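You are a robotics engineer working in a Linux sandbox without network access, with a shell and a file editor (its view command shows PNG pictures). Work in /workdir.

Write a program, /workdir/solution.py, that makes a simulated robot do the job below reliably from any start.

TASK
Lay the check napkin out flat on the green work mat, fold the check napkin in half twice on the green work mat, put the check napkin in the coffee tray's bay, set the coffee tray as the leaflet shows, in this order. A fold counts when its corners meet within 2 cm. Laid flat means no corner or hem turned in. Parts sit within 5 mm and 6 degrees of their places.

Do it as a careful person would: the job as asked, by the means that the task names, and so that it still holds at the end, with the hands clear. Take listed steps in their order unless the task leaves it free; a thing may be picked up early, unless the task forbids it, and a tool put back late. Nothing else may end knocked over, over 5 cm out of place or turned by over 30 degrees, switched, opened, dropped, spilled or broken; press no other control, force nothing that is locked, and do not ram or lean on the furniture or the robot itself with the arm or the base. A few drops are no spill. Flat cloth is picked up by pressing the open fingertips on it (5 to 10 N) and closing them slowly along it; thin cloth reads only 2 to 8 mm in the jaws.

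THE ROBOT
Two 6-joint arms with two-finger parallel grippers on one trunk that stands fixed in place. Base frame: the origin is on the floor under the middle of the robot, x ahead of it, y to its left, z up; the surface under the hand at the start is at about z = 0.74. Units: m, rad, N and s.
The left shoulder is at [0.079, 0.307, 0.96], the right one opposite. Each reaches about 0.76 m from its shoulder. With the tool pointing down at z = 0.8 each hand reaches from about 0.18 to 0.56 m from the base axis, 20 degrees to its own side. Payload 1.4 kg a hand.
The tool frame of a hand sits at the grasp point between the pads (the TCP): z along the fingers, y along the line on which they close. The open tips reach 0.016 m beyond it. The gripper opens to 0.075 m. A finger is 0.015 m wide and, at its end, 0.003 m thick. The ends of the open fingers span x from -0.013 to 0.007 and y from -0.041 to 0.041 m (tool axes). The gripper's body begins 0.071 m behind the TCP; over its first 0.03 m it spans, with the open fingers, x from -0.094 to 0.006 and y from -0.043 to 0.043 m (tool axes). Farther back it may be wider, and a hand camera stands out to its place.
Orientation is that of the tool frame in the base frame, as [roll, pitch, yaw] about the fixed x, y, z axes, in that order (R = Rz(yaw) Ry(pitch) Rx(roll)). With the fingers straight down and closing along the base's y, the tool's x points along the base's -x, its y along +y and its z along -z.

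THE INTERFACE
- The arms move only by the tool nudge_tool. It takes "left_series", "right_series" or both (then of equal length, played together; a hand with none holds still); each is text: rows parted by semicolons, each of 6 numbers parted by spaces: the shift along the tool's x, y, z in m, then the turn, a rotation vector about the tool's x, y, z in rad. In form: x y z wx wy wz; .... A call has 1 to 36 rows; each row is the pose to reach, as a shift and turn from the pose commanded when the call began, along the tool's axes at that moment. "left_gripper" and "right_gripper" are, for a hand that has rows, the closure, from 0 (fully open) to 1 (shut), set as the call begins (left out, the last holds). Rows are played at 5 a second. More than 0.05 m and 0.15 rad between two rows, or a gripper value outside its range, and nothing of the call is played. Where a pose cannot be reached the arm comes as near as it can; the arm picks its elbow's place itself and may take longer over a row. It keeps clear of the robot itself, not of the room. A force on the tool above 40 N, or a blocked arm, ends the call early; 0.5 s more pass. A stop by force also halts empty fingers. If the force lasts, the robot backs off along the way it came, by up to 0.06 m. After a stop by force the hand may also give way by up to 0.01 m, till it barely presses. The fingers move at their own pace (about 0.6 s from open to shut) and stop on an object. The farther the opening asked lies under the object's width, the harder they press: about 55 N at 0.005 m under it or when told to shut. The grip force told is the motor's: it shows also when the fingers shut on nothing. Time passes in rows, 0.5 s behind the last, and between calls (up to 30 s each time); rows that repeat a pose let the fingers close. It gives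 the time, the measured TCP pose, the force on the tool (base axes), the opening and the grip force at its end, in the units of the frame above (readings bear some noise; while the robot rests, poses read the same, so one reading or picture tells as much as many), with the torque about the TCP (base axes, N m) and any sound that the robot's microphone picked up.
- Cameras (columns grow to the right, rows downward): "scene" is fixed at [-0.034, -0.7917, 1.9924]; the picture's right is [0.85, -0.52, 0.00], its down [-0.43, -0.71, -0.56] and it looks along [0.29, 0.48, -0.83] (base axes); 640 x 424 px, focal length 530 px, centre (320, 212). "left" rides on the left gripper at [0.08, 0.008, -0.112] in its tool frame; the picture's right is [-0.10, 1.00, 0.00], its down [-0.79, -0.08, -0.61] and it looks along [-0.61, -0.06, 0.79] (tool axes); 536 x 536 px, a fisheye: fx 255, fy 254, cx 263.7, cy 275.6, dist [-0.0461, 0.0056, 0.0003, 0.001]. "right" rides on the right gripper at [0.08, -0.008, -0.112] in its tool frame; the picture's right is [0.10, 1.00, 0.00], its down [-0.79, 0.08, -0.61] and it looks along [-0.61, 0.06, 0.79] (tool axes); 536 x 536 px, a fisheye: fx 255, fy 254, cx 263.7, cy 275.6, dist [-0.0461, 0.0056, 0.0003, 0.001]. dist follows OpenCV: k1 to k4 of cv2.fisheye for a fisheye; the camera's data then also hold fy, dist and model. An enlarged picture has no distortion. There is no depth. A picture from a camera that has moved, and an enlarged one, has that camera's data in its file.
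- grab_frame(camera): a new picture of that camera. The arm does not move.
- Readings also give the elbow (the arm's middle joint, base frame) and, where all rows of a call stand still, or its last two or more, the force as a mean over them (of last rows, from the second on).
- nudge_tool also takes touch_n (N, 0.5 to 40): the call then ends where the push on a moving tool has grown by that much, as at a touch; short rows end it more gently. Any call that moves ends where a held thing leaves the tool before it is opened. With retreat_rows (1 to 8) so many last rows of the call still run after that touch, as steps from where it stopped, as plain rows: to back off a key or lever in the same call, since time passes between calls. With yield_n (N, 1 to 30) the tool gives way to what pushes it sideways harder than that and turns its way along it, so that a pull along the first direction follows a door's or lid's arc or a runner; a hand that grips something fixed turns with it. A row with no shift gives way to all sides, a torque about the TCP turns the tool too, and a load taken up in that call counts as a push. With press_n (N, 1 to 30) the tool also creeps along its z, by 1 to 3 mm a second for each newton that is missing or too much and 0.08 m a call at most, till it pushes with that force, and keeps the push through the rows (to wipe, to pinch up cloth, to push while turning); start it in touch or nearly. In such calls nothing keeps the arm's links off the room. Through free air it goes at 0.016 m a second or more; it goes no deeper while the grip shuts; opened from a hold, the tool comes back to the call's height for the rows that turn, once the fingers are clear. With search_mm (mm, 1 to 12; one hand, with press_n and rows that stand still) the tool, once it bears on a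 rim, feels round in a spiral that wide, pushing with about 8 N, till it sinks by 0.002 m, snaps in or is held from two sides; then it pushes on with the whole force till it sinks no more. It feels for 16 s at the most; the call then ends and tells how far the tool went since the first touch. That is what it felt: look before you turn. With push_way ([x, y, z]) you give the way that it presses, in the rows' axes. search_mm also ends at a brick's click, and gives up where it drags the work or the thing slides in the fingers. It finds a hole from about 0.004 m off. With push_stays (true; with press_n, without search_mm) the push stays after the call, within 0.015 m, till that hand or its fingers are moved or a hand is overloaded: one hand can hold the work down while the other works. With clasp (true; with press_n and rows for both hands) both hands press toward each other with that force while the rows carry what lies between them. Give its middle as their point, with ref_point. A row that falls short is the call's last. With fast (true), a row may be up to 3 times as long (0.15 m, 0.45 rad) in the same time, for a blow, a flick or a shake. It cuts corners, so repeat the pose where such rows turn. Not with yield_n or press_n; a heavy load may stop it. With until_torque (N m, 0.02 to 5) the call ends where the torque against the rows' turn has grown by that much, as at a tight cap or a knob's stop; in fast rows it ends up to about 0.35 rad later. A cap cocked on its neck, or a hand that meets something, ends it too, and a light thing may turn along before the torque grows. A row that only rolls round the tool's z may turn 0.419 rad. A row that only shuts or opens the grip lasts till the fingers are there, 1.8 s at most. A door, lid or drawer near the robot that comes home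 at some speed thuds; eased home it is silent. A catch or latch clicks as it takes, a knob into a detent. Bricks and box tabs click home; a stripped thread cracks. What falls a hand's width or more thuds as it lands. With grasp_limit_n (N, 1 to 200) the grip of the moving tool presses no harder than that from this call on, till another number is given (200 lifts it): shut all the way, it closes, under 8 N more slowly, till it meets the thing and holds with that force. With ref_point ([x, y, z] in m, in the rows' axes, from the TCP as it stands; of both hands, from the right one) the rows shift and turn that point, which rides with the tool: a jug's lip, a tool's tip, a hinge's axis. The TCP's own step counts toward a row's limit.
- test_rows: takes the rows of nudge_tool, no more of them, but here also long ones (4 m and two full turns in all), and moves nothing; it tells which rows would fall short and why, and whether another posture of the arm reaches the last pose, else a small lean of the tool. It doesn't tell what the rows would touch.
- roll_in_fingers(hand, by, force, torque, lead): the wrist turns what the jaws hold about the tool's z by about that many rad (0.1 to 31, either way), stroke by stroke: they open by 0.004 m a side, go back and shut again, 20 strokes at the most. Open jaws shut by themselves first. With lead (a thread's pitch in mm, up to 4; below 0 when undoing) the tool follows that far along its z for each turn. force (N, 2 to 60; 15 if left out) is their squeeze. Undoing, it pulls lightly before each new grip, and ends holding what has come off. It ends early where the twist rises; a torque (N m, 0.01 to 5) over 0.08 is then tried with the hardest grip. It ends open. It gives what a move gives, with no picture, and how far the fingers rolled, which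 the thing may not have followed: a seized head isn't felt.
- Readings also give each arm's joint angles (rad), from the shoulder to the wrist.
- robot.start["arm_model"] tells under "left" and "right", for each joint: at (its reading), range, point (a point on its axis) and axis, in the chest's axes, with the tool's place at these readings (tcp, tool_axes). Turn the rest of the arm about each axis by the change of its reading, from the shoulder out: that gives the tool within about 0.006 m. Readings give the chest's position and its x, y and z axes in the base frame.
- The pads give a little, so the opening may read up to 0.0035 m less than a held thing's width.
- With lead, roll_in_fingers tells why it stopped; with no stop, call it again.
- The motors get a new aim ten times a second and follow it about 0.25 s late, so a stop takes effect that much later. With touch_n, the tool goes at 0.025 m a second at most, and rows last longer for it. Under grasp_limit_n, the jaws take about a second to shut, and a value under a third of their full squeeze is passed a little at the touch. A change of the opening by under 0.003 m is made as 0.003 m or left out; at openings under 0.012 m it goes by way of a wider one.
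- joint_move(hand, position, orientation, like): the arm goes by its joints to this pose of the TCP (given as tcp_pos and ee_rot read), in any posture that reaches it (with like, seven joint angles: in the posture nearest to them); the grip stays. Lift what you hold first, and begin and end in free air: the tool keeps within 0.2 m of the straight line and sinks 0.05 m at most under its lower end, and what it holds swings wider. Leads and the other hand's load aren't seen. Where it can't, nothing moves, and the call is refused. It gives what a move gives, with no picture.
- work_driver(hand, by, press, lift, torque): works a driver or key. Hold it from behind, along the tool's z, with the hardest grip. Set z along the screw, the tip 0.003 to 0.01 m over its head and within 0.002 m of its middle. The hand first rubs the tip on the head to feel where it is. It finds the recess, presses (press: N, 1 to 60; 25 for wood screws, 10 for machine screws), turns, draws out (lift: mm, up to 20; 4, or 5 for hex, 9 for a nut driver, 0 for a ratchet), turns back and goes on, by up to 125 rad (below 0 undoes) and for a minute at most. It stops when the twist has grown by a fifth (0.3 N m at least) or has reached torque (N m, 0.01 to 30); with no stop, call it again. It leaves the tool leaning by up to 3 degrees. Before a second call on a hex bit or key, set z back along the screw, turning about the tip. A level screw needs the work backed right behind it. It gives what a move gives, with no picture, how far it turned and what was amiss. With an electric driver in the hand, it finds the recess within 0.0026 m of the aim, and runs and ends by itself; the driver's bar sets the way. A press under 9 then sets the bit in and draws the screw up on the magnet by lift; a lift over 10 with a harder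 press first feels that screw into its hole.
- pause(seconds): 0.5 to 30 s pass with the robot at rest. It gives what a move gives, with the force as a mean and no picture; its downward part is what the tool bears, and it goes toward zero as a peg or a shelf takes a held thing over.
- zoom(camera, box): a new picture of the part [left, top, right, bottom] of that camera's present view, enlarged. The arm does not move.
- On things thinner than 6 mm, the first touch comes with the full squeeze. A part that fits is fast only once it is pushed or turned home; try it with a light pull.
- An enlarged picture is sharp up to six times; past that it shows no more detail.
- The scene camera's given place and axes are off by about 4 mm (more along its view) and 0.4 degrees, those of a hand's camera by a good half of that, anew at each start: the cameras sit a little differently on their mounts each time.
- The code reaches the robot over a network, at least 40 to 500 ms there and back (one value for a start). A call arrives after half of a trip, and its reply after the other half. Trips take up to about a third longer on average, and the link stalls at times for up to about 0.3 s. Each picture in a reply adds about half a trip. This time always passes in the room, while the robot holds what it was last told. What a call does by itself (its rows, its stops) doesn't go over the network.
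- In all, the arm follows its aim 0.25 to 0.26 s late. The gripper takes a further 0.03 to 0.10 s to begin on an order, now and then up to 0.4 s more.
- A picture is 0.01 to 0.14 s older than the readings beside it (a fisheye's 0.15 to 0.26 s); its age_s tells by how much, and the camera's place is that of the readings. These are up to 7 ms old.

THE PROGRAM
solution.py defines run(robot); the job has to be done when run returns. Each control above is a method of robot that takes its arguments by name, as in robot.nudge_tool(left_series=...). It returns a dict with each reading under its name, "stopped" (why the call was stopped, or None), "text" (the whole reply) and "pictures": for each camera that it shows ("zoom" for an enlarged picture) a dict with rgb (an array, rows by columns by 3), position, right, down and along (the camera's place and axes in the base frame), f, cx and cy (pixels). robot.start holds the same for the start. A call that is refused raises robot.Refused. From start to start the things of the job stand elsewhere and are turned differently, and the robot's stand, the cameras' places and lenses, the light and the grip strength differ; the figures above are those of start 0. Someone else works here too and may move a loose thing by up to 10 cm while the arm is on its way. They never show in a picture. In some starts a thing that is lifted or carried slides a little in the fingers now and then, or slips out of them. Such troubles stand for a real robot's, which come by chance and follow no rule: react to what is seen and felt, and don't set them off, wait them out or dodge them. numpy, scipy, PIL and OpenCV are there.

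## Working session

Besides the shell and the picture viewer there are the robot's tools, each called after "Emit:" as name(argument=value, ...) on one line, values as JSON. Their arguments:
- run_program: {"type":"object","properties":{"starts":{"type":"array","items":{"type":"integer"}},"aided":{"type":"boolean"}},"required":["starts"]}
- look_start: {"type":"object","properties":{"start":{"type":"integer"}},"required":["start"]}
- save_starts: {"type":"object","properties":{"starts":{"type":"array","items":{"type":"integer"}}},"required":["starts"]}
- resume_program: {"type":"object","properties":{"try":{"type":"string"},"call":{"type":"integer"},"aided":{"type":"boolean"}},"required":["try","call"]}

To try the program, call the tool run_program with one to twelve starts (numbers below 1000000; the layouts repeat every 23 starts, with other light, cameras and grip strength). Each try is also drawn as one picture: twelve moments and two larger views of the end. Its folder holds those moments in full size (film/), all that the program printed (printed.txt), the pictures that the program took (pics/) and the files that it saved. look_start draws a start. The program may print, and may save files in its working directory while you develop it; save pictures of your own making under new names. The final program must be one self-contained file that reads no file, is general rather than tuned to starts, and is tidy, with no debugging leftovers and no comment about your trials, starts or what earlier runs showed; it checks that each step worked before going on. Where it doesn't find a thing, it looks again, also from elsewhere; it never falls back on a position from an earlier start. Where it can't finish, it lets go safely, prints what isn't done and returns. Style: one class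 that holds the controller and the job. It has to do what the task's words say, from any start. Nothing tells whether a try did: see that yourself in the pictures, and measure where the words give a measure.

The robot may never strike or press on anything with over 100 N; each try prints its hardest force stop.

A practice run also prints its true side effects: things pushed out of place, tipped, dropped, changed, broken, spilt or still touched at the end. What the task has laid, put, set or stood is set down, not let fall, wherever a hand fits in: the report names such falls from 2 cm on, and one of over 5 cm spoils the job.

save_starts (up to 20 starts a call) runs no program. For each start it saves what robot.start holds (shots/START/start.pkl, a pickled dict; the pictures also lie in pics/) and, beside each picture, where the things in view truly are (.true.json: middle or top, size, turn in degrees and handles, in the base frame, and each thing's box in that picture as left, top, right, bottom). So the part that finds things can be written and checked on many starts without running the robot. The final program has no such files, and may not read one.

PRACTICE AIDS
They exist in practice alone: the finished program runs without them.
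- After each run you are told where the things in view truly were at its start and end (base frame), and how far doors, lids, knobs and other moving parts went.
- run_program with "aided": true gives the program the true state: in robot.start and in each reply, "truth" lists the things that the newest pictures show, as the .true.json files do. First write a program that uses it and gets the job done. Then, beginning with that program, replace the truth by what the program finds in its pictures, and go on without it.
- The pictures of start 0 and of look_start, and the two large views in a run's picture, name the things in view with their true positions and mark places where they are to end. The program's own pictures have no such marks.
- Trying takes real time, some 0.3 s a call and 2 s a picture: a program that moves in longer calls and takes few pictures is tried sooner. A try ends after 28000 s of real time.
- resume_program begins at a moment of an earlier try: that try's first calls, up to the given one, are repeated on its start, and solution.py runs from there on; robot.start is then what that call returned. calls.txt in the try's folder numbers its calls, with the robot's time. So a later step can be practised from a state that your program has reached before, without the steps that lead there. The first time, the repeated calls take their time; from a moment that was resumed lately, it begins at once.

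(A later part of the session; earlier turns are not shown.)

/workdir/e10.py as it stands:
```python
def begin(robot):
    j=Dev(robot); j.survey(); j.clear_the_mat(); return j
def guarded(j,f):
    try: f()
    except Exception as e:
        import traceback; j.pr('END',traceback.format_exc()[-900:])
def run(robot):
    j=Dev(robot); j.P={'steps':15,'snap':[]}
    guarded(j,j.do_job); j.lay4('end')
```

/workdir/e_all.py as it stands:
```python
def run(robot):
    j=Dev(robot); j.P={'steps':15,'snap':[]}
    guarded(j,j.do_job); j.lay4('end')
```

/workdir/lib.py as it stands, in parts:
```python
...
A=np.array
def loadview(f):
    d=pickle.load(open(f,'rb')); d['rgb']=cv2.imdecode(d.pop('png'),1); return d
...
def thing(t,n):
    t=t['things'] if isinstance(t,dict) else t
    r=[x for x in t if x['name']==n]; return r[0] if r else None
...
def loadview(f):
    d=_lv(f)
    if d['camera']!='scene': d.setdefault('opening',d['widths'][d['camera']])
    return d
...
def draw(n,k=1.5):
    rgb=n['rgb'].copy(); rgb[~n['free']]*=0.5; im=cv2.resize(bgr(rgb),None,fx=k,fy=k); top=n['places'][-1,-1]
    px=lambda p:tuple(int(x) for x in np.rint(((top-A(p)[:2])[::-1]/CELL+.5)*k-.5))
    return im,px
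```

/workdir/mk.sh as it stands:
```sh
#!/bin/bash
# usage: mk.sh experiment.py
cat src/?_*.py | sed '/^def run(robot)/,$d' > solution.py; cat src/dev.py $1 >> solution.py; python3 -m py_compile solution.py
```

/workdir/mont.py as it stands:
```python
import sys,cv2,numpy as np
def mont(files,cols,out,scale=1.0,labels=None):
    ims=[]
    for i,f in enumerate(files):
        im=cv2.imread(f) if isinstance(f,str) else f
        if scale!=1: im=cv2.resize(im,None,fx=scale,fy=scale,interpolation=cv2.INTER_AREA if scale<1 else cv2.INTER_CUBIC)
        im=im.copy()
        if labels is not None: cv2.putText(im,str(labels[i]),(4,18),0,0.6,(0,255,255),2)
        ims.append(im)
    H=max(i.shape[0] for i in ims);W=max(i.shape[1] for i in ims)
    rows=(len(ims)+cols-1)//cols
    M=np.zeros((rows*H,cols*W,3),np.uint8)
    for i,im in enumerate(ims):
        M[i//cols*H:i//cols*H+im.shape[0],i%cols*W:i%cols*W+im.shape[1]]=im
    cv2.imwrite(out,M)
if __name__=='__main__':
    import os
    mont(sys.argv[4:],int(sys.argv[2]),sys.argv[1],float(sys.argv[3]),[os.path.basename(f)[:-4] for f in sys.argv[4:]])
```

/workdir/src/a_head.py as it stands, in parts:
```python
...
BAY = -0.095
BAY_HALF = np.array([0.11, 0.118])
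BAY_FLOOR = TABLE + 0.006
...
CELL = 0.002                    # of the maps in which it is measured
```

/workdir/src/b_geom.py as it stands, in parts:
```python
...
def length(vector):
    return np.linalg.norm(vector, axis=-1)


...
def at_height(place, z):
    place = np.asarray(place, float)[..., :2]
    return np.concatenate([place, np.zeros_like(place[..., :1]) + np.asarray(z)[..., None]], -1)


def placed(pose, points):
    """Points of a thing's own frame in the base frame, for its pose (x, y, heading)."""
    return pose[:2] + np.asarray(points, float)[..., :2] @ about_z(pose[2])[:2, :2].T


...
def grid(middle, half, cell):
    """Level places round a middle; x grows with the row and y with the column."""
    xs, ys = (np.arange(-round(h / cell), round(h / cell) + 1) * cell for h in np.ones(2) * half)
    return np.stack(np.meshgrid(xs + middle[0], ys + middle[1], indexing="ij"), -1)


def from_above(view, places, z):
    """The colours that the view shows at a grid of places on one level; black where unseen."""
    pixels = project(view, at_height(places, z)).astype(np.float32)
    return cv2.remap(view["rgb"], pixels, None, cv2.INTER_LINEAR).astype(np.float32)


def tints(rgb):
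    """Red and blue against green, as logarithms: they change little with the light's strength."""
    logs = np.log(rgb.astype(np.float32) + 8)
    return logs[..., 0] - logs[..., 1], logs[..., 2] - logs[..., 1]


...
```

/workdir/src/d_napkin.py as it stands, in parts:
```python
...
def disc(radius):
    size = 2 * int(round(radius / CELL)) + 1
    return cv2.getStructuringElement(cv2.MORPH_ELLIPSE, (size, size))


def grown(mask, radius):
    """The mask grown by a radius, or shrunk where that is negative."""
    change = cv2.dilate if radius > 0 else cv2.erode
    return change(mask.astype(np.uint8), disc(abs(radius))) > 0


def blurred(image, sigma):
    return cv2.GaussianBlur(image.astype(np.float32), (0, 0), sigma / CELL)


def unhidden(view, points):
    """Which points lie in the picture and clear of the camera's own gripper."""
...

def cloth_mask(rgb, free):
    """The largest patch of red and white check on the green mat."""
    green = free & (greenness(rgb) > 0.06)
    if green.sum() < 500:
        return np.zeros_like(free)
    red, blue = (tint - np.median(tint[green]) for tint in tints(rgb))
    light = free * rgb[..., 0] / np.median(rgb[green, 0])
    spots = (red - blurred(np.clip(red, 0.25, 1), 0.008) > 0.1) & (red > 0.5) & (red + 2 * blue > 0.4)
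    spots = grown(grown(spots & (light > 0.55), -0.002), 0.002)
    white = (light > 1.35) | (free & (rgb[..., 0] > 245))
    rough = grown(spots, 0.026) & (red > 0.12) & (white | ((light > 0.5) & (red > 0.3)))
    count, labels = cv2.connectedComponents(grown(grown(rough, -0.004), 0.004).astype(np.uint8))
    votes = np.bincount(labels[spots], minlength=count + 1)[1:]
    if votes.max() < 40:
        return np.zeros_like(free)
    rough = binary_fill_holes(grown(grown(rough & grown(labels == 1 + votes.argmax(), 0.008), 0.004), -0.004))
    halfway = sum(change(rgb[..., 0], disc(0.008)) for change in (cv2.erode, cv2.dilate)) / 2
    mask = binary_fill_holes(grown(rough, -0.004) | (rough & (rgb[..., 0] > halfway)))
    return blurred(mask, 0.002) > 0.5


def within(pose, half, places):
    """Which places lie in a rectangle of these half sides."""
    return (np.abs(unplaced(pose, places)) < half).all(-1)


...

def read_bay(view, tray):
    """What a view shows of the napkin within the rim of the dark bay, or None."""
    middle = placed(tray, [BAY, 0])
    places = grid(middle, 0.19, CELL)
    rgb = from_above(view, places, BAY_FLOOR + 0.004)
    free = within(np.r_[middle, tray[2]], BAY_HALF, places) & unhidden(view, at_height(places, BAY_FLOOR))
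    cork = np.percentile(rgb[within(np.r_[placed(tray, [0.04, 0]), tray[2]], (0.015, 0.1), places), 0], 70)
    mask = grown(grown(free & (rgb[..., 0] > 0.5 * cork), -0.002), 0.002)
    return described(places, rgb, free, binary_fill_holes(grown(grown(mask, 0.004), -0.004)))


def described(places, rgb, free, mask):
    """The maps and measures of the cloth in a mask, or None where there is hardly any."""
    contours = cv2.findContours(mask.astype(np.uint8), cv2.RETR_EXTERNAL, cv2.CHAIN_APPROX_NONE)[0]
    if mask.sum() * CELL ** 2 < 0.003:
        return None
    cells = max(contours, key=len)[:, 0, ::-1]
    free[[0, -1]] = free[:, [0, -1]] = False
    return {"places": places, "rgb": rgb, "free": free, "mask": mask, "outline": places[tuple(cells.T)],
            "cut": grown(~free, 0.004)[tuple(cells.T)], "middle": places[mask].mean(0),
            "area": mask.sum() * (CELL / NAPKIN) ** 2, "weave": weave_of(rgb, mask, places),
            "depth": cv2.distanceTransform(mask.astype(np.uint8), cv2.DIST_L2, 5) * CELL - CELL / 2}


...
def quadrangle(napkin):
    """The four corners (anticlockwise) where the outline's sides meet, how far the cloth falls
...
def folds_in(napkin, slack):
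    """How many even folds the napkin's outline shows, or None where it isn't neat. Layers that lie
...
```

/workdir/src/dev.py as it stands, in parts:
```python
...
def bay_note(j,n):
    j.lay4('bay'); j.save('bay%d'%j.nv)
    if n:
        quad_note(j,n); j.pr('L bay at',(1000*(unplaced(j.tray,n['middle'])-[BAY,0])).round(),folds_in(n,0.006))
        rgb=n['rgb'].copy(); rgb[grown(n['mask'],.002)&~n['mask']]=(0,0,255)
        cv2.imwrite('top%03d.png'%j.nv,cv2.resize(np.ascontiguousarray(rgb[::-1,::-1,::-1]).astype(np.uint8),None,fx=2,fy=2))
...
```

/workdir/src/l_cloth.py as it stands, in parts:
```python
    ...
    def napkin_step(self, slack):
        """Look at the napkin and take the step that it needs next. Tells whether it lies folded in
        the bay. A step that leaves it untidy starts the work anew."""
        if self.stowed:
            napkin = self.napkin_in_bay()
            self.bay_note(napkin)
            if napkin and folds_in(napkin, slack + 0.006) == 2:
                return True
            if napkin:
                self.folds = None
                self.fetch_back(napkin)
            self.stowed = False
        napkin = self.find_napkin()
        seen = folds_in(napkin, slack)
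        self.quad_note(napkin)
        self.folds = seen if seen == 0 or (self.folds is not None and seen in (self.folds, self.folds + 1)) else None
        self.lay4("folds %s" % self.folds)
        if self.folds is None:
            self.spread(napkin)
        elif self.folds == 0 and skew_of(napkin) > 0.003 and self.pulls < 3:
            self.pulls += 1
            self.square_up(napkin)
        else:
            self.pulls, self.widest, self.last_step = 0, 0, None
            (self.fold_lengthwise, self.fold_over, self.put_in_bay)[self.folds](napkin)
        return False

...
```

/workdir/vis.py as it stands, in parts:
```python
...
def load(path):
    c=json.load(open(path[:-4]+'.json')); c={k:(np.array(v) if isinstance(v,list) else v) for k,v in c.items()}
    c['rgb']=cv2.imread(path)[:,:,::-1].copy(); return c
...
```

View /workdir/v/a.png

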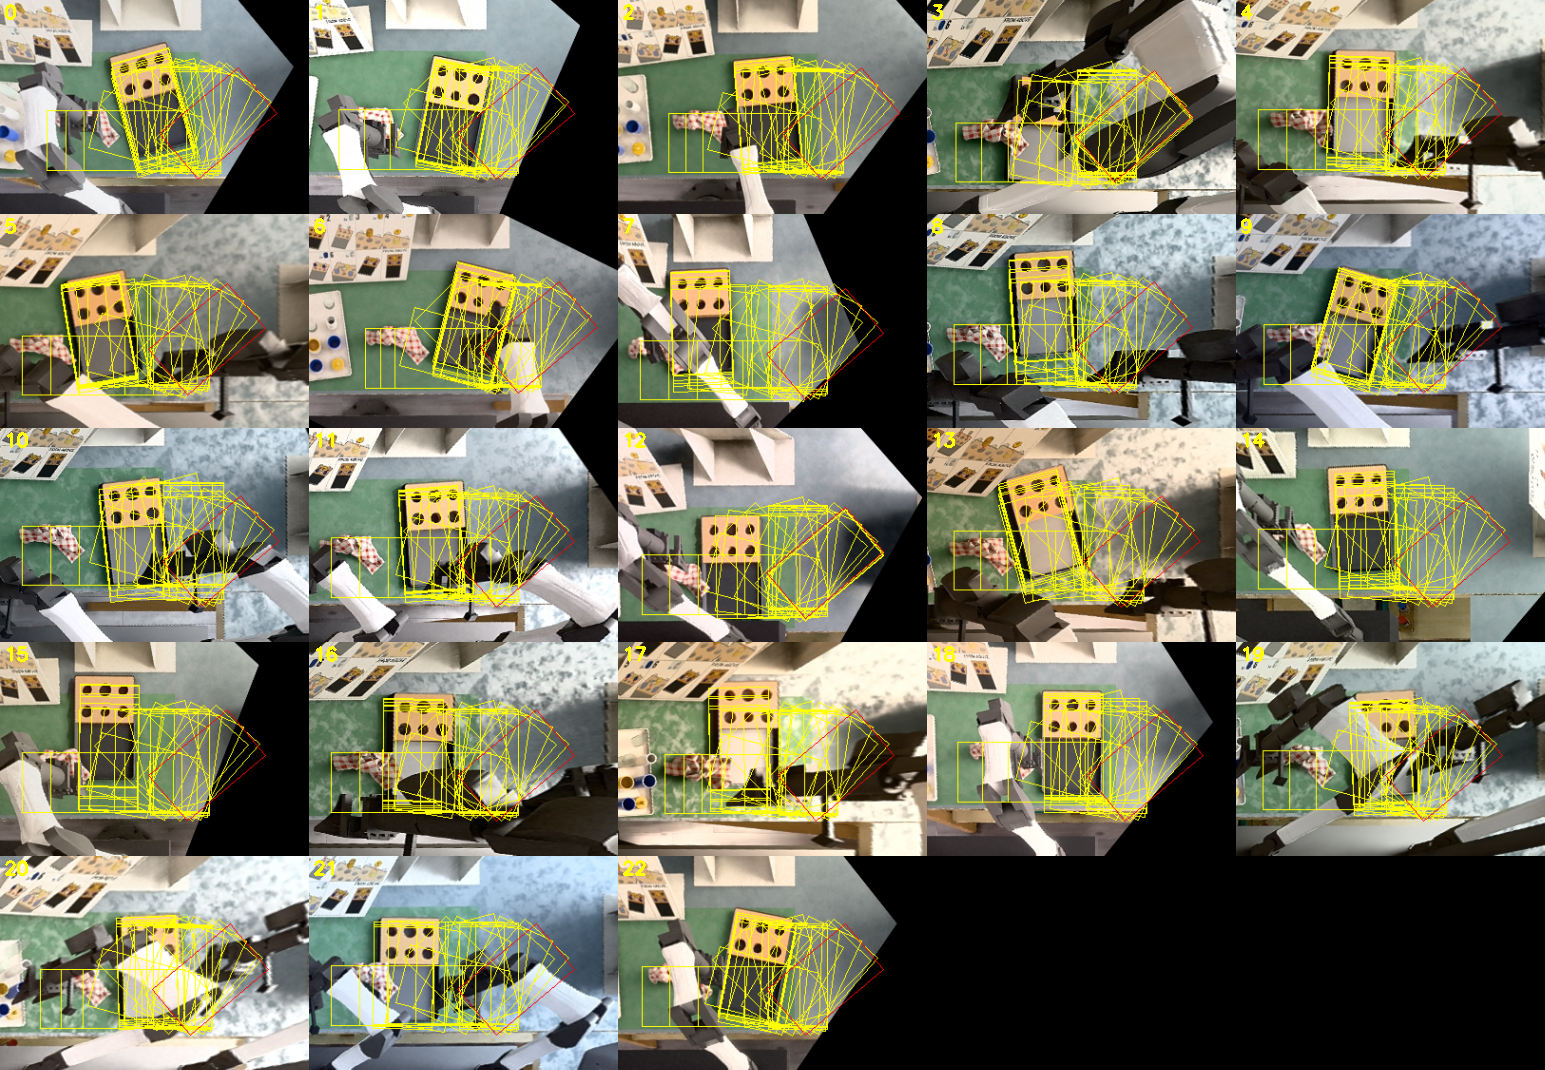

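```bash
cd /workdir && cat > t75.py <<'E'
from lib import *
out=[]
for d in sorted(glob.glob('runs/09[5-7]*')+glob.glob('runs/10[019]*')):
    for f in sorted(glob.glob(f'{d}/view*.pkl')):
        p=pickle.load(open(f,'rb'))
        if p['camera']!='right' or p['by'] not in('find_tray','survey','napkin_in_bay','shot') or not p['truth']: continue
        v=loadview(f); t=thing(v['truth'],'coffee tray')
        if not t: continue
        tray=A([*t['centre'][:2],t['yaw']+90])
        if p['by']=='survey': continue
        m=placed(tray,[BAY,0]); pl=grid(m,.19,CELL); rgb=from_above(v,pl,BAY_FLOOR)
        cork=np.percentile(rgb[within(np.r_[placed(tray,[.04,0]),tray[2]],(.015,.1),pl),0],70)
        b=rgb[within(np.r_[m,tray[2]],BAY_HALF-.012,pl),0]
        if p['by']=='find_tray' and d[5:7]!='09' or d[5:8]=='097': out.append((round(np.percentile(b,98)/cork,2),d[5:],f[-7:-4],int(cork)))
        elif p['by']!='find_tray':
            n=read_bay(v,tray); c,s,st=quadrangle(n); C=A(thing(v['truth'],'check napkin')['own_corners'])
            print(d[5:],f[-7:-4],'area %.3f'%n['area'],(1000*s).round(),round(1000*st),np.sort(1000*length(c-np.roll(c,1,0))).round(),folds_in(n,.006),'D',round(1000*length(C[:,None]-C).max()),'dark cloth %.2f'%(np.percentile(n['rgb'][n['mask'],0],3)/cork))
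print(sorted(out)[::-1][:14],len(out))
E
python3 t75.py
```

```text
100_start39 037 area 0.280 [14.  3.  3.  4.] 12 [160. 172. 176. 181.] None D 25 dark cloth 0.68
100_start39 040 area 0.278 [ 5. 13.  4.  2.] 13 [162. 171. 174. 180.] None D 25 dark cloth 0.79
100_start41 031 area 0.273 [16.  5.  4.  1.] 8 [164. 167. 171. 176.] None D 31 dark cloth 0.57
100_start41 034 area 0.281 [ 2. 14.  8.  3.] 14 [168. 176. 176. 176.] None D 31 dark cloth 0.54
100_start42 029 area 0.271 [4. 3. 1. 3.] 8 [162. 165. 167. 179.] 2 D 27 dark cloth 0.60
100_start42 032 area 0.296 [ 3. 13.  2. 10.] 18 [164. 176. 178. 187.] None D 27 dark cloth 0.52
100_start43 029 area 0.263 [11.  1.  2.  1.] 4 [162. 164. 168. 171.] 2 D 13 dark cloth 0.52
100_start43 032 area 0.268 [ 2. 13.  4.  1.] 9 [163. 165. 169. 177.] None D 13 dark cloth 0.52
101_start44 027 area 0.265 [10.  4.  3.  7.] 10 [159. 167. 169. 171.] 2 D 98 dark cloth 0.58
101_start48 026 area 0.272 [ 8. 24.  6. 27.] 18 [160. 162. 176. 199.] None D 247 dark cloth 0.56
109_start44 033 area 0.279 [ 1.  2. 15.  8.] 4 [161. 164. 177. 182.] None D 23 dark cloth 0.60
[(np.float32(1.15), '097_start36', '024', 222), (np.float32(1.05), '100_start43', '031', 229), (np.float32(1.04), '100_start41', '033', 246), (np.float32(1.02), '097_start36', '027', 244), (np.float32(1.0), '100_start42', '031', 255), (np.float32(1.0), '100_start39', '039', 255), (np.float32(1.0), '097_start36', '026', 254), (np.float32(0.49), '101_start45', '009', 254), (np.float32(0.49), '100_start42', '008', 255), (np.float32(0.46), '101_start46', '008', 255), (np.float32(0.46), '100_start39', '008', 255), (np.float32(0.45), '101_start44', '008', 255), (np.float32(0.45), '100_start43', '008', 226), (np.float32(0.45), '100_start41', '008', 232)] 25
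```

```bash
cd /workdir && python3 - <<'E'
p='src/d_napkin.py'; s=open(p).read()
a=s.index('def read_bay'); b=s.index('def described')
s=s[:a]+'''def read_bay(view, tray):
    """What a view shows of the napkin within the rim of the dark bay, or None."""
    middle = placed(tray, [BAY, 0])
    places = grid(middle, 0.19, CELL)
    rgb = from_above(view, places, BAY_FLOOR + 0.006)
    free = within(np.r_[middle, tray[2]], BAY_HALF, places) & unhidden(view, at_height(places, BAY_FLOOR))
    cork = np.percentile(rgb[within(np.r_[placed(tray, [0.04, 0]), tray[2]], (0.015, 0.1), places), 0], 70)
    light, red = free & (rgb[..., 0] > 0.35 * cork), tints(rgb)[0]
    spots = grown(grown(light & (red - blurred(red, 0.008) > 0.1) & (red > 0.3), -0.002), 0.002)
    return described(places, rgb, free, trimmed(rgb, light & grown(spots, 0.026)))


'''+s[b:]
s=s.replace('''    rough = binary_fill_holes(grown(grown(rough & grown(labels == 1 + votes.argmax(), 0.008), 0.004), -0.004))
    halfway = sum(change(rgb[..., 0], disc(0.008)) for change in (cv2.erode, cv2.dilate)) / 2
    mask = binary_fill_holes(grown(rough, -0.004) | (rough & (rgb[..., 0] > halfway)))
    return blurred(mask, 0.002) > 0.5
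''','''    return trimmed(rgb, rough & grown(labels == 1 + votes.argmax(), 0.008))
''')
s=s.replace('''def cloth_mask(rgb, free):''','''def trimmed(rgb, rough):
    """A rough mask of the cloth, filled in and cut back to where the light falls to half."""
    rough = binary_fill_holes(grown(grown(rough, 0.004), -0.004))
    halfway = sum(change(rgb[..., 0], disc(0.008)) for change in (cv2.erode, cv2.dilate)) / 2
    return blurred(binary_fill_holes(grown(rough, -0.004) | (rough & (rgb[..., 0] > halfway))), 0.002) > 0.5


def cloth_mask(rgb, free):''')
open(p,'w').write(s)
p='src/l_cloth.py'; s=open(p).read()
s=s.replace('folds_in(napkin, slack + 0.006)','folds_in(napkin, slack + 0.014)')
open(p,'w').write(s)
E
sed -i 's/folds_in(n,0.006)/folds_in(n,0.014)/' src/dev.py; sed -i 's/folds_in(n,.006)/folds_in(n,.014)/; s/out.append((round(np.percentile(b,98)\/cork,2),/out.append((round(float((read_bay(v,tray) or {"area":0})["area"]),2),/' t75.py; python3 t75.py; ./mk.sh e10.py
```

```text
100_start39 037 area 0.285 [20.  1. 15. 11.] 18 [170. 170. 180. 195.] None D 25 dark cloth 0.46
100_start39 040 area 0.269 [ 7. 13.  3.  2.] 13 [157. 169. 174. 175.] 2 D 25 dark cloth 0.84
100_start41 031 area 0.275 [7. 6. 5. 6.] 11 [163. 164. 167. 189.] 2 D 31 dark cloth 0.47
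100_start41 034 area 0.278 [ 0. 12.  7.  2.] 8 [166. 174. 174. 174.] 2 D 31 dark cloth 0.54
100_start42 029 area 0.303 [ 4.  3.  5. 15.] 14 [162. 178. 182. 194.] None D 27 dark cloth 0.37
100_start42 032 area 0.305 [ 5. 15.  5.  7.] 8 [168. 168. 194. 194.] None D 27 dark cloth 0.39
100_start43 029 area 0.266 [1. 0. 2. 0.] 16 [160. 163. 168. 169.] 2 D 13 dark cloth 0.42
100_start43 032 area 0.263 [ 2. 11.  2.  3.] 7 [161. 165. 165. 173.] 2 D 13 dark cloth 0.51
101_start44 027 area 0.268 [5. 4. 3. 2.] 13 [156. 163. 172. 181.] 2 D 98 dark cloth 0.42
101_start48 026 area 0.264 [12. 24.  7. 25.] 15 [159. 160. 175. 193.] None D 247 dark cloth 0.59
109_start44 033 area 0.272 [ 8.  1. 15.  1.] 9 [158. 167. 175. 180.] 2 D 23 dark cloth 0.61
[(0.27, '100_start41', '033', 246), (0.27, '097_start36', '027', 244), (0.26, '097_start36', '024', 222), (0.25, '100_start42', '031', 255), (0.25, '100_start39', '039', 255), (0.24, '097_start36', '026', 254), (0.23, '100_start43', '031', 229), (0.0, '109_start44', '028', 253), (0.0, '101_start48', '008', 254), (0.0, '101_start47', '008', 224), (0.0, '101_start46', '008', 255), (0.0, '101_start45', '009', 254), (0.0, '101_start45', '008', 236), (0.0, '101_start44', '008', 255)] 25
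```

```bash
cd /workdir && sed -i 's/rgb\[..., 0\] > 0.35 \* cork/rgb[..., 0] > 0.5 * cork/' src/d_napkin.py && cat > t76.py <<'E'
from lib import *
import sys
ims=[];names=[]
for d in sorted(x for a in sys.argv[1:] for x in glob.glob(f'runs/{a}*')):
    for f in sorted(glob.glob(f'{d}/view*.pkl')):
        p=pickle.load(open(f,'rb'))
        if p['by'] not in('napkin_in_bay','shot'): continue
        v=loadview(f); t=thing(v['truth'],'coffee tray'); tray=A([*t['centre'][:2],t['yaw']+90]); n=read_bay(v,tray)
        if not n: continue
        im,px=draw(n,1.6); m=cv2.resize((n['mask'][::-1,::-1]*255).astype(np.uint8),None,fx=1.6,fy=1.6)>127
        cv2.drawContours(im,cv2.findContours(m.astype(np.uint8),cv2.RETR_EXTERNAL,cv2.CHAIN_APPROX_NONE)[0],-1,(255,0,0),1)
        c,s,st=quadrangle(n); C=A(thing(v['truth'],'check napkin')['own_corners'])
        ims.append(im[30:-30,30:-30].copy()); names.append('%s D%d %s'%(d[-2:],1000*length(C[:,None]-C).max(),folds_in(n,.014)))
mont(ims,6,'v/a.png',1,names)
E
python3 t76.py 100 101 109
```

```text
(no output)
```

View /workdir/v/a.png

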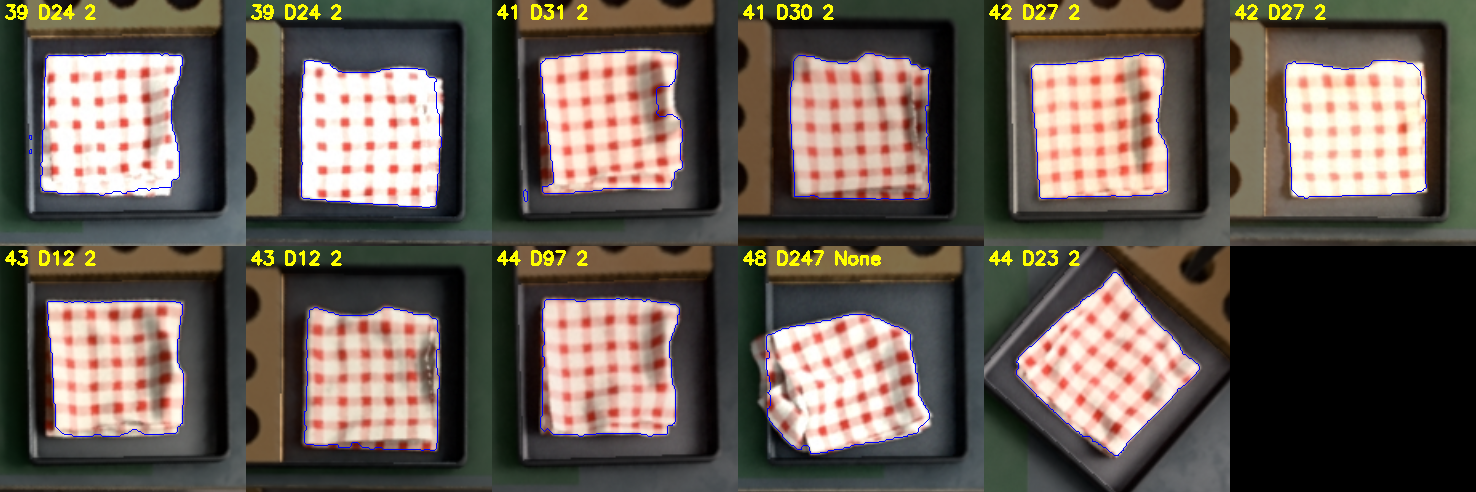

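```bash
cd /workdir && ./mk.sh e10.py && python3 t74.py | grep -c TROUBLE
```

```text
0
```

Emit:
run_program(starts=[50,51,52,53,54], aided=true)

```text
start 50: the program ran to its end; ended at 595 s after 400 calls; force stops 0; side effects: none; picture: runs/110_start50/film.png
truly, at the start (base frame, m): check napkin middle [0.478, 0.038, 0.763], its own corners [[0.519, 0.164, 0.743], [0.489, 0.046, 0.74], [0.37, -0.049, 0.741], [0.52, 0.039, 0.769]], 19% lying open; coffee tray's bay top [0.461, -0.21, 0.746], turned -92.0 degrees; coffee tray middle [0.556, -0.213, 0.75], turned -92.0 degrees; blue coffee beaker middle [0.373, 0.469, 0.771], turned -93.0 degrees; blue coffee beaker middle [0.453, 0.38, 0.771], turned -93.0 degrees; cream pourer middle [0.538, 0.375, 0.778], turned -93.0 degrees; small tumbler middle [0.542, 0.46, 0.782], turned -93.0 degrees; small tumbler middle [0.623, 0.371, 0.782], turned -93.0 degrees; yellow sugar pot middle [0.457, 0.465, 0.77], turned -93.0 degrees; sugar pot lid middle [0.368, 0.384, 0.759], turned -93.0 degrees; crockery tray middle [0.498, 0.42, 0.746], turned -93.0 degrees
truly, at the end (base frame, m): check napkin middle [0.463, 0.017, 0.745], its own corners [[0.633, -0.095, 0.742], [0.307, -0.095, 0.743], [0.298, 0.177, 0.741], [0.627, 0.158, 0.75]], 77% lying open; green work mat top [0.52, 0.05, 0.74], turned 0.0 degrees; coffee tray's bay top [0.46, -0.215, 0.746], turned -92.0 degrees; coffee tray middle [0.555, -0.218, 0.75], turned -92.0 degrees; blue coffee beaker middle [0.373, 0.469, 0.771], turned -93.0 degrees; blue coffee beaker middle [0.453, 0.38, 0.771], turned -93.0 degrees; cream pourer middle [0.538, 0.375, 0.778], turned -93.0 degrees; small tumbler middle [0.542, 0.46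, 0.782], turned -93.0 degrees; small tumbler middle [0.623, 0.371, 0.782], turned -93.0 degrees; yellow sugar pot middle [0.457, 0.465, 0.77], turned -93.0 degrees; sugar pot lid middle [0.368, 0.384, 0.759], turned -93.0 degrees; crockery tray middle [0.498, 0.42, 0.746], turned -93.0 degrees
Not done: fold the napkin and put it in the bay; set the coffee tray

start 51: the program ran to its end; ended at 572 s after 345 calls; force stops 0; side effects: none; picture: runs/110_start51/film.png
truly, at the start (base frame, m): check napkin middle [0.431, 0.135, 0.763], its own corners [[0.47, 0.263, 0.743], [0.439, 0.146, 0.74], [0.322, 0.04, 0.741], [0.477, 0.126, 0.751]], 20% lying open; coffee tray's bay top [0.422, -0.134, 0.746], turned -80.0 degrees; coffee tray middle [0.515, -0.117, 0.75], turned -80.0 degrees; blue coffee beaker middle [0.289, 0.535, 0.771], turned -94.0 degrees; blue coffee beaker middle [0.368, 0.444, 0.771], turned -94.0 degrees; cream pourer middle [0.453, 0.438, 0.778], turned -94.0 degrees; small tumbler middle [0.459, 0.523, 0.782], turned -94.0 degrees; small tumbler middle [0.538, 0.432, 0.782], turned -94.0 degrees; yellow sugar pot middle [0.374, 0.529, 0.77], turned -94.0 degrees; sugar pot lid middle [0.283, 0.45, 0.759], turned -94.0 degrees; crockery tray middle [0.413, 0.483, 0.746], turned -94.0 degrees
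truly, at the end (base frame, m): check napkin middle [0.416, -0.138, 0.752], its own corners [[0.344, -0.064, 0.755], [0.34, -0.059, 0.748], [0.329, -0.065, 0.749], [0.335, -0.073, 0.747]], 25% lying open; green work mat top [0.47, 0.15, 0.74], turned 0.0 degrees; coffee tray's bay top [0.421, -0.135, 0.746], turned -80.0 degrees; coffee tray middle [0.515, -0.118, 0.75], turned -80.0 degrees; blue coffee beaker middle [0.592, -0.18, 0.772], turned 112.0 degrees; blue coffee beaker middle [0.566, -0.032, 0.772], turned 68.0 degrees; cream pourer middle [0.578, -0.106, 0.779], turned 163.0 degrees; small tumbler middle [0.68, -0.164, 0.783], turned 142.0 degrees; small tumbler middle [0.654, -0.016, 0.783], turned 104.0 degrees; yellow sugar pot middle [0.668, -0.09, 0.771], turned 60.0 degrees; sugar pot lid middle [0.667, -0.089, 0.803], turned 132.0 degrees; crockery tray middle [0.413, 0.483, 0.746], turned -94.0 degrees
The job is done.

start 52: the program ran to its end; ended at 688 s after 467 calls; force stops 0; side effects: none; picture: runs/110_start52/film.png
truly, at the start (base frame, m): check napkin middle [0.481, -0.065, 0.763], its own corners [[0.52, 0.063, 0.743], [0.489, -0.054, 0.74], [0.372, -0.16, 0.741], [0.527, -0.074, 0.751]], 20% lying open; coffee tray's bay top [0.478, -0.372, 0.746], turned -104.0 degrees; coffee tray middle [0.57, -0.395, 0.75], turned -104.0 degrees; blue coffee beaker middle [0.364, 0.262, 0.771], turned -82.0 degrees; blue coffee beaker middle [0.459, 0.189, 0.771], turned -82.0 degrees; cream pourer middle [0.543, 0.2, 0.778], turned -82.0 degrees; small tumbler middle [0.532, 0.285, 0.782], turned -82.0 degrees; small tumbler middle [0.628, 0.212, 0.782], turned -82.0 degrees; yellow sugar pot middle [0.448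, 0.273, 0.77], turned -82.0 degrees; sugar pot lid middle [0.375, 0.178, 0.759], turned -82.0 degrees; crockery tray middle [0.496, 0.237, 0.746], turned -82.0 degrees
truly, at the end (base frame, m): check napkin middle [0.516, -0.116, 0.745], its own corners [[0.563, -0.043, 0.745], [0.488, 0.029, 0.741], [0.318, -0.208, 0.743], [0.619, -0.278, 0.741]], 71% lying open; green work mat top [0.52, -0.05, 0.74], turned 0.0 degrees; coffee tray's bay top [0.472, -0.372, 0.746], turned -103.0 degrees; coffee tray middle [0.565, -0.394, 0.75], turned -103.0 degrees; blue coffee beaker middle [0.364, 0.262, 0.771], turned -82.0 degrees; blue coffee beaker middle [0.459, 0.189, 0.771], turned -82.0 degrees; cream pourer middle [0.543, 0.2, 0.778], turned -82.0 degrees; small tumbler middle [0.532, 0.285, 0.782], turned -82.0 degrees; small tumbler middle [0.628, 0.212, 0.782], turned -82.0 degrees; yellow sugar pot middle [0.448, 0.273, 0.77], turned -82.0 degrees; sugar pot lid middle [0.375, 0.178, 0.759], turned -82.0 degrees; crockery tray middle [0.496, 0.237, 0.746], turned -82.0 degrees
Not done: fold the napkin and put it in the bay; set the coffee tray

start 53: the program ran to its end; ended at 736 s after 468 calls; force stops 0; side effects: none; picture: runs/110_start53/film.png
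truly, at the start (base frame, m): check napkin middle [0.429, 0.136, 0.767], its own corners [[0.462, 0.262, 0.742], [0.439, 0.146, 0.74], [0.318, 0.054, 0.76], [0.474, 0.121, 0.755]], 20% lying open; coffee tray's bay top [0.46, -0.057, 0.746], turned -88.0 degrees; coffee tray middle [0.555, -0.053, 0.75], turned -88.0 degrees; blue coffee beaker middle [0.312, 0.468, 0.771], turned -92.0 degrees; blue coffee beaker middle [0.394, 0.38, 0.771], turned -92.0 degrees; cream pourer middle [0.479, 0.377, 0.778], turned -92.0 degrees; small tumbler middle [0.482, 0.462, 0.782], turned -92.0 degrees; small tumbler middle [0.564, 0.375, 0.782], turned -92.0 degrees; yellow sugar pot middle [0.397, 0.465, 0.77], turned -92.0 degrees; sugar pot lid middle [0.309, 0.383, 0.759], turned -92.0 degrees; crockery tray middle [0.438, 0.421, 0.746], turned -92.0 degrees
truly, at the end (base frame, m): check napkin middle [0.316, 0.122, 0.748], its own corners [[0.484, 0.136, 0.746], [0.344, 0.066, 0.756], [0.34, 0.068, 0.755], [0.431, 0.187, 0.745]], 36% lying open; green work mat top [0.47, 0.15, 0.74], turned 0.0 degrees; coffee tray's bay top [0.456, -0.053, 0.746], turned -87.0 degrees; coffee tray middle [0.551, -0.047, 0.75], turned -87.0 degrees; blue coffee beaker middle [0.312, 0.468, 0.771], turned -92.0 degrees; blue coffee beaker middle [0.394, 0.38, 0.771], turned -92.0 degrees; cream pourer middle [0.479, 0.377, 0.778], turned -92.0 degrees; small tumbler middle [0.482, 0.462, 0.782], turned -92.0 degrees; small tumbler middle [0.564, 0.375, 0.782], turned -92.0 degrees; yellow sugar pot middle [0.397, 0.465, 0.77], turned -92.0 degrees; sugar pot lid middle [0.309, 0.383, 0.759], turned -92.0 degrees; crockery tray middle [0.438, 0.421, 0.746], turned -92.0 degrees
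Not done: fold the napkin and put it in the bay; set the coffee tray

start 54: the program ran to its end; ended at 738 s after 473 calls; force stops 0; side effects: none; picture: runs/110_start54/film.png
truly, at the start (base frame, m): check napkin middle [0.481, 0.085, 0.763], its own corners [[0.52, 0.213, 0.743], [0.489, 0.096, 0.74], [0.372, -0.01, 0.741], [0.527, 0.076, 0.751]], 20% lying open; coffee tray's bay top [0.524, -0.193, 0.746], turned -86.0 degrees; coffee tray middle [0.619, -0.186, 0.75], turned -86.0 degrees; blue coffee beaker middle [0.33, 0.41, 0.771], turned -82.0 degrees; blue coffee beaker middle [0.426, 0.339, 0.771], turned -82.0 degrees; cream pourer middle [0.51, 0.351, 0.778], turned -82.0 degrees; small tumbler middle [0.498, 0.435, 0.782], turned -82.0 degrees; small tumbler middle [0.594, 0.364, 0.782], turned -82.0 degrees; yellow sugar pot middle [0.414, 0.423, 0.77], turned -82.0 degrees; sugar pot lid middle [0.342, 0.326, 0.759], turned -82.0 degrees; crockery tray middle [0.462, 0.387, 0.746], turned -82.0 degrees
truly, at the end (base frame, m): check napkin middle [0.525, -0.171, 0.749], its own corners [[0.444, -0.099, 0.756], [0.446, -0.095, 0.749], [0.439, -0.091, 0.748], [0.44, -0.095, 0.747]], 26% lying open; green work mat top [0.52, 0.1, 0.74], turned 0.0 degrees; coffee tray's bay top [0.521, -0.186, 0.746], turned -85.0 degrees; coffee tray middle [0.615, -0.178, 0.75], turned -85.0 degrees; blue coffee beaker middle [0.686, -0.247, 0.772], turned 143.0 degrees; blue coffee beaker middle [0.674, -0.097, 0.772], turned 148.0 degrees; cream pourer middle [0.679, -0.172, 0.779], turned 175.0 degrees; small tumbler middle [0.775, -0.239, 0.783], turned 159.0 degrees; small tumbler middle [0.763, -0.091, 0.783],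 turned 162.0 degrees; yellow sugar pot middle [0.769, -0.164, 0.771], turned 83.0 degrees; sugar pot lid middle [0.769, -0.163, 0.803], turned 169.0 degrees; crockery tray middle [0.462, 0.387, 0.746], turned -82.0 degrees
The job is done.
```

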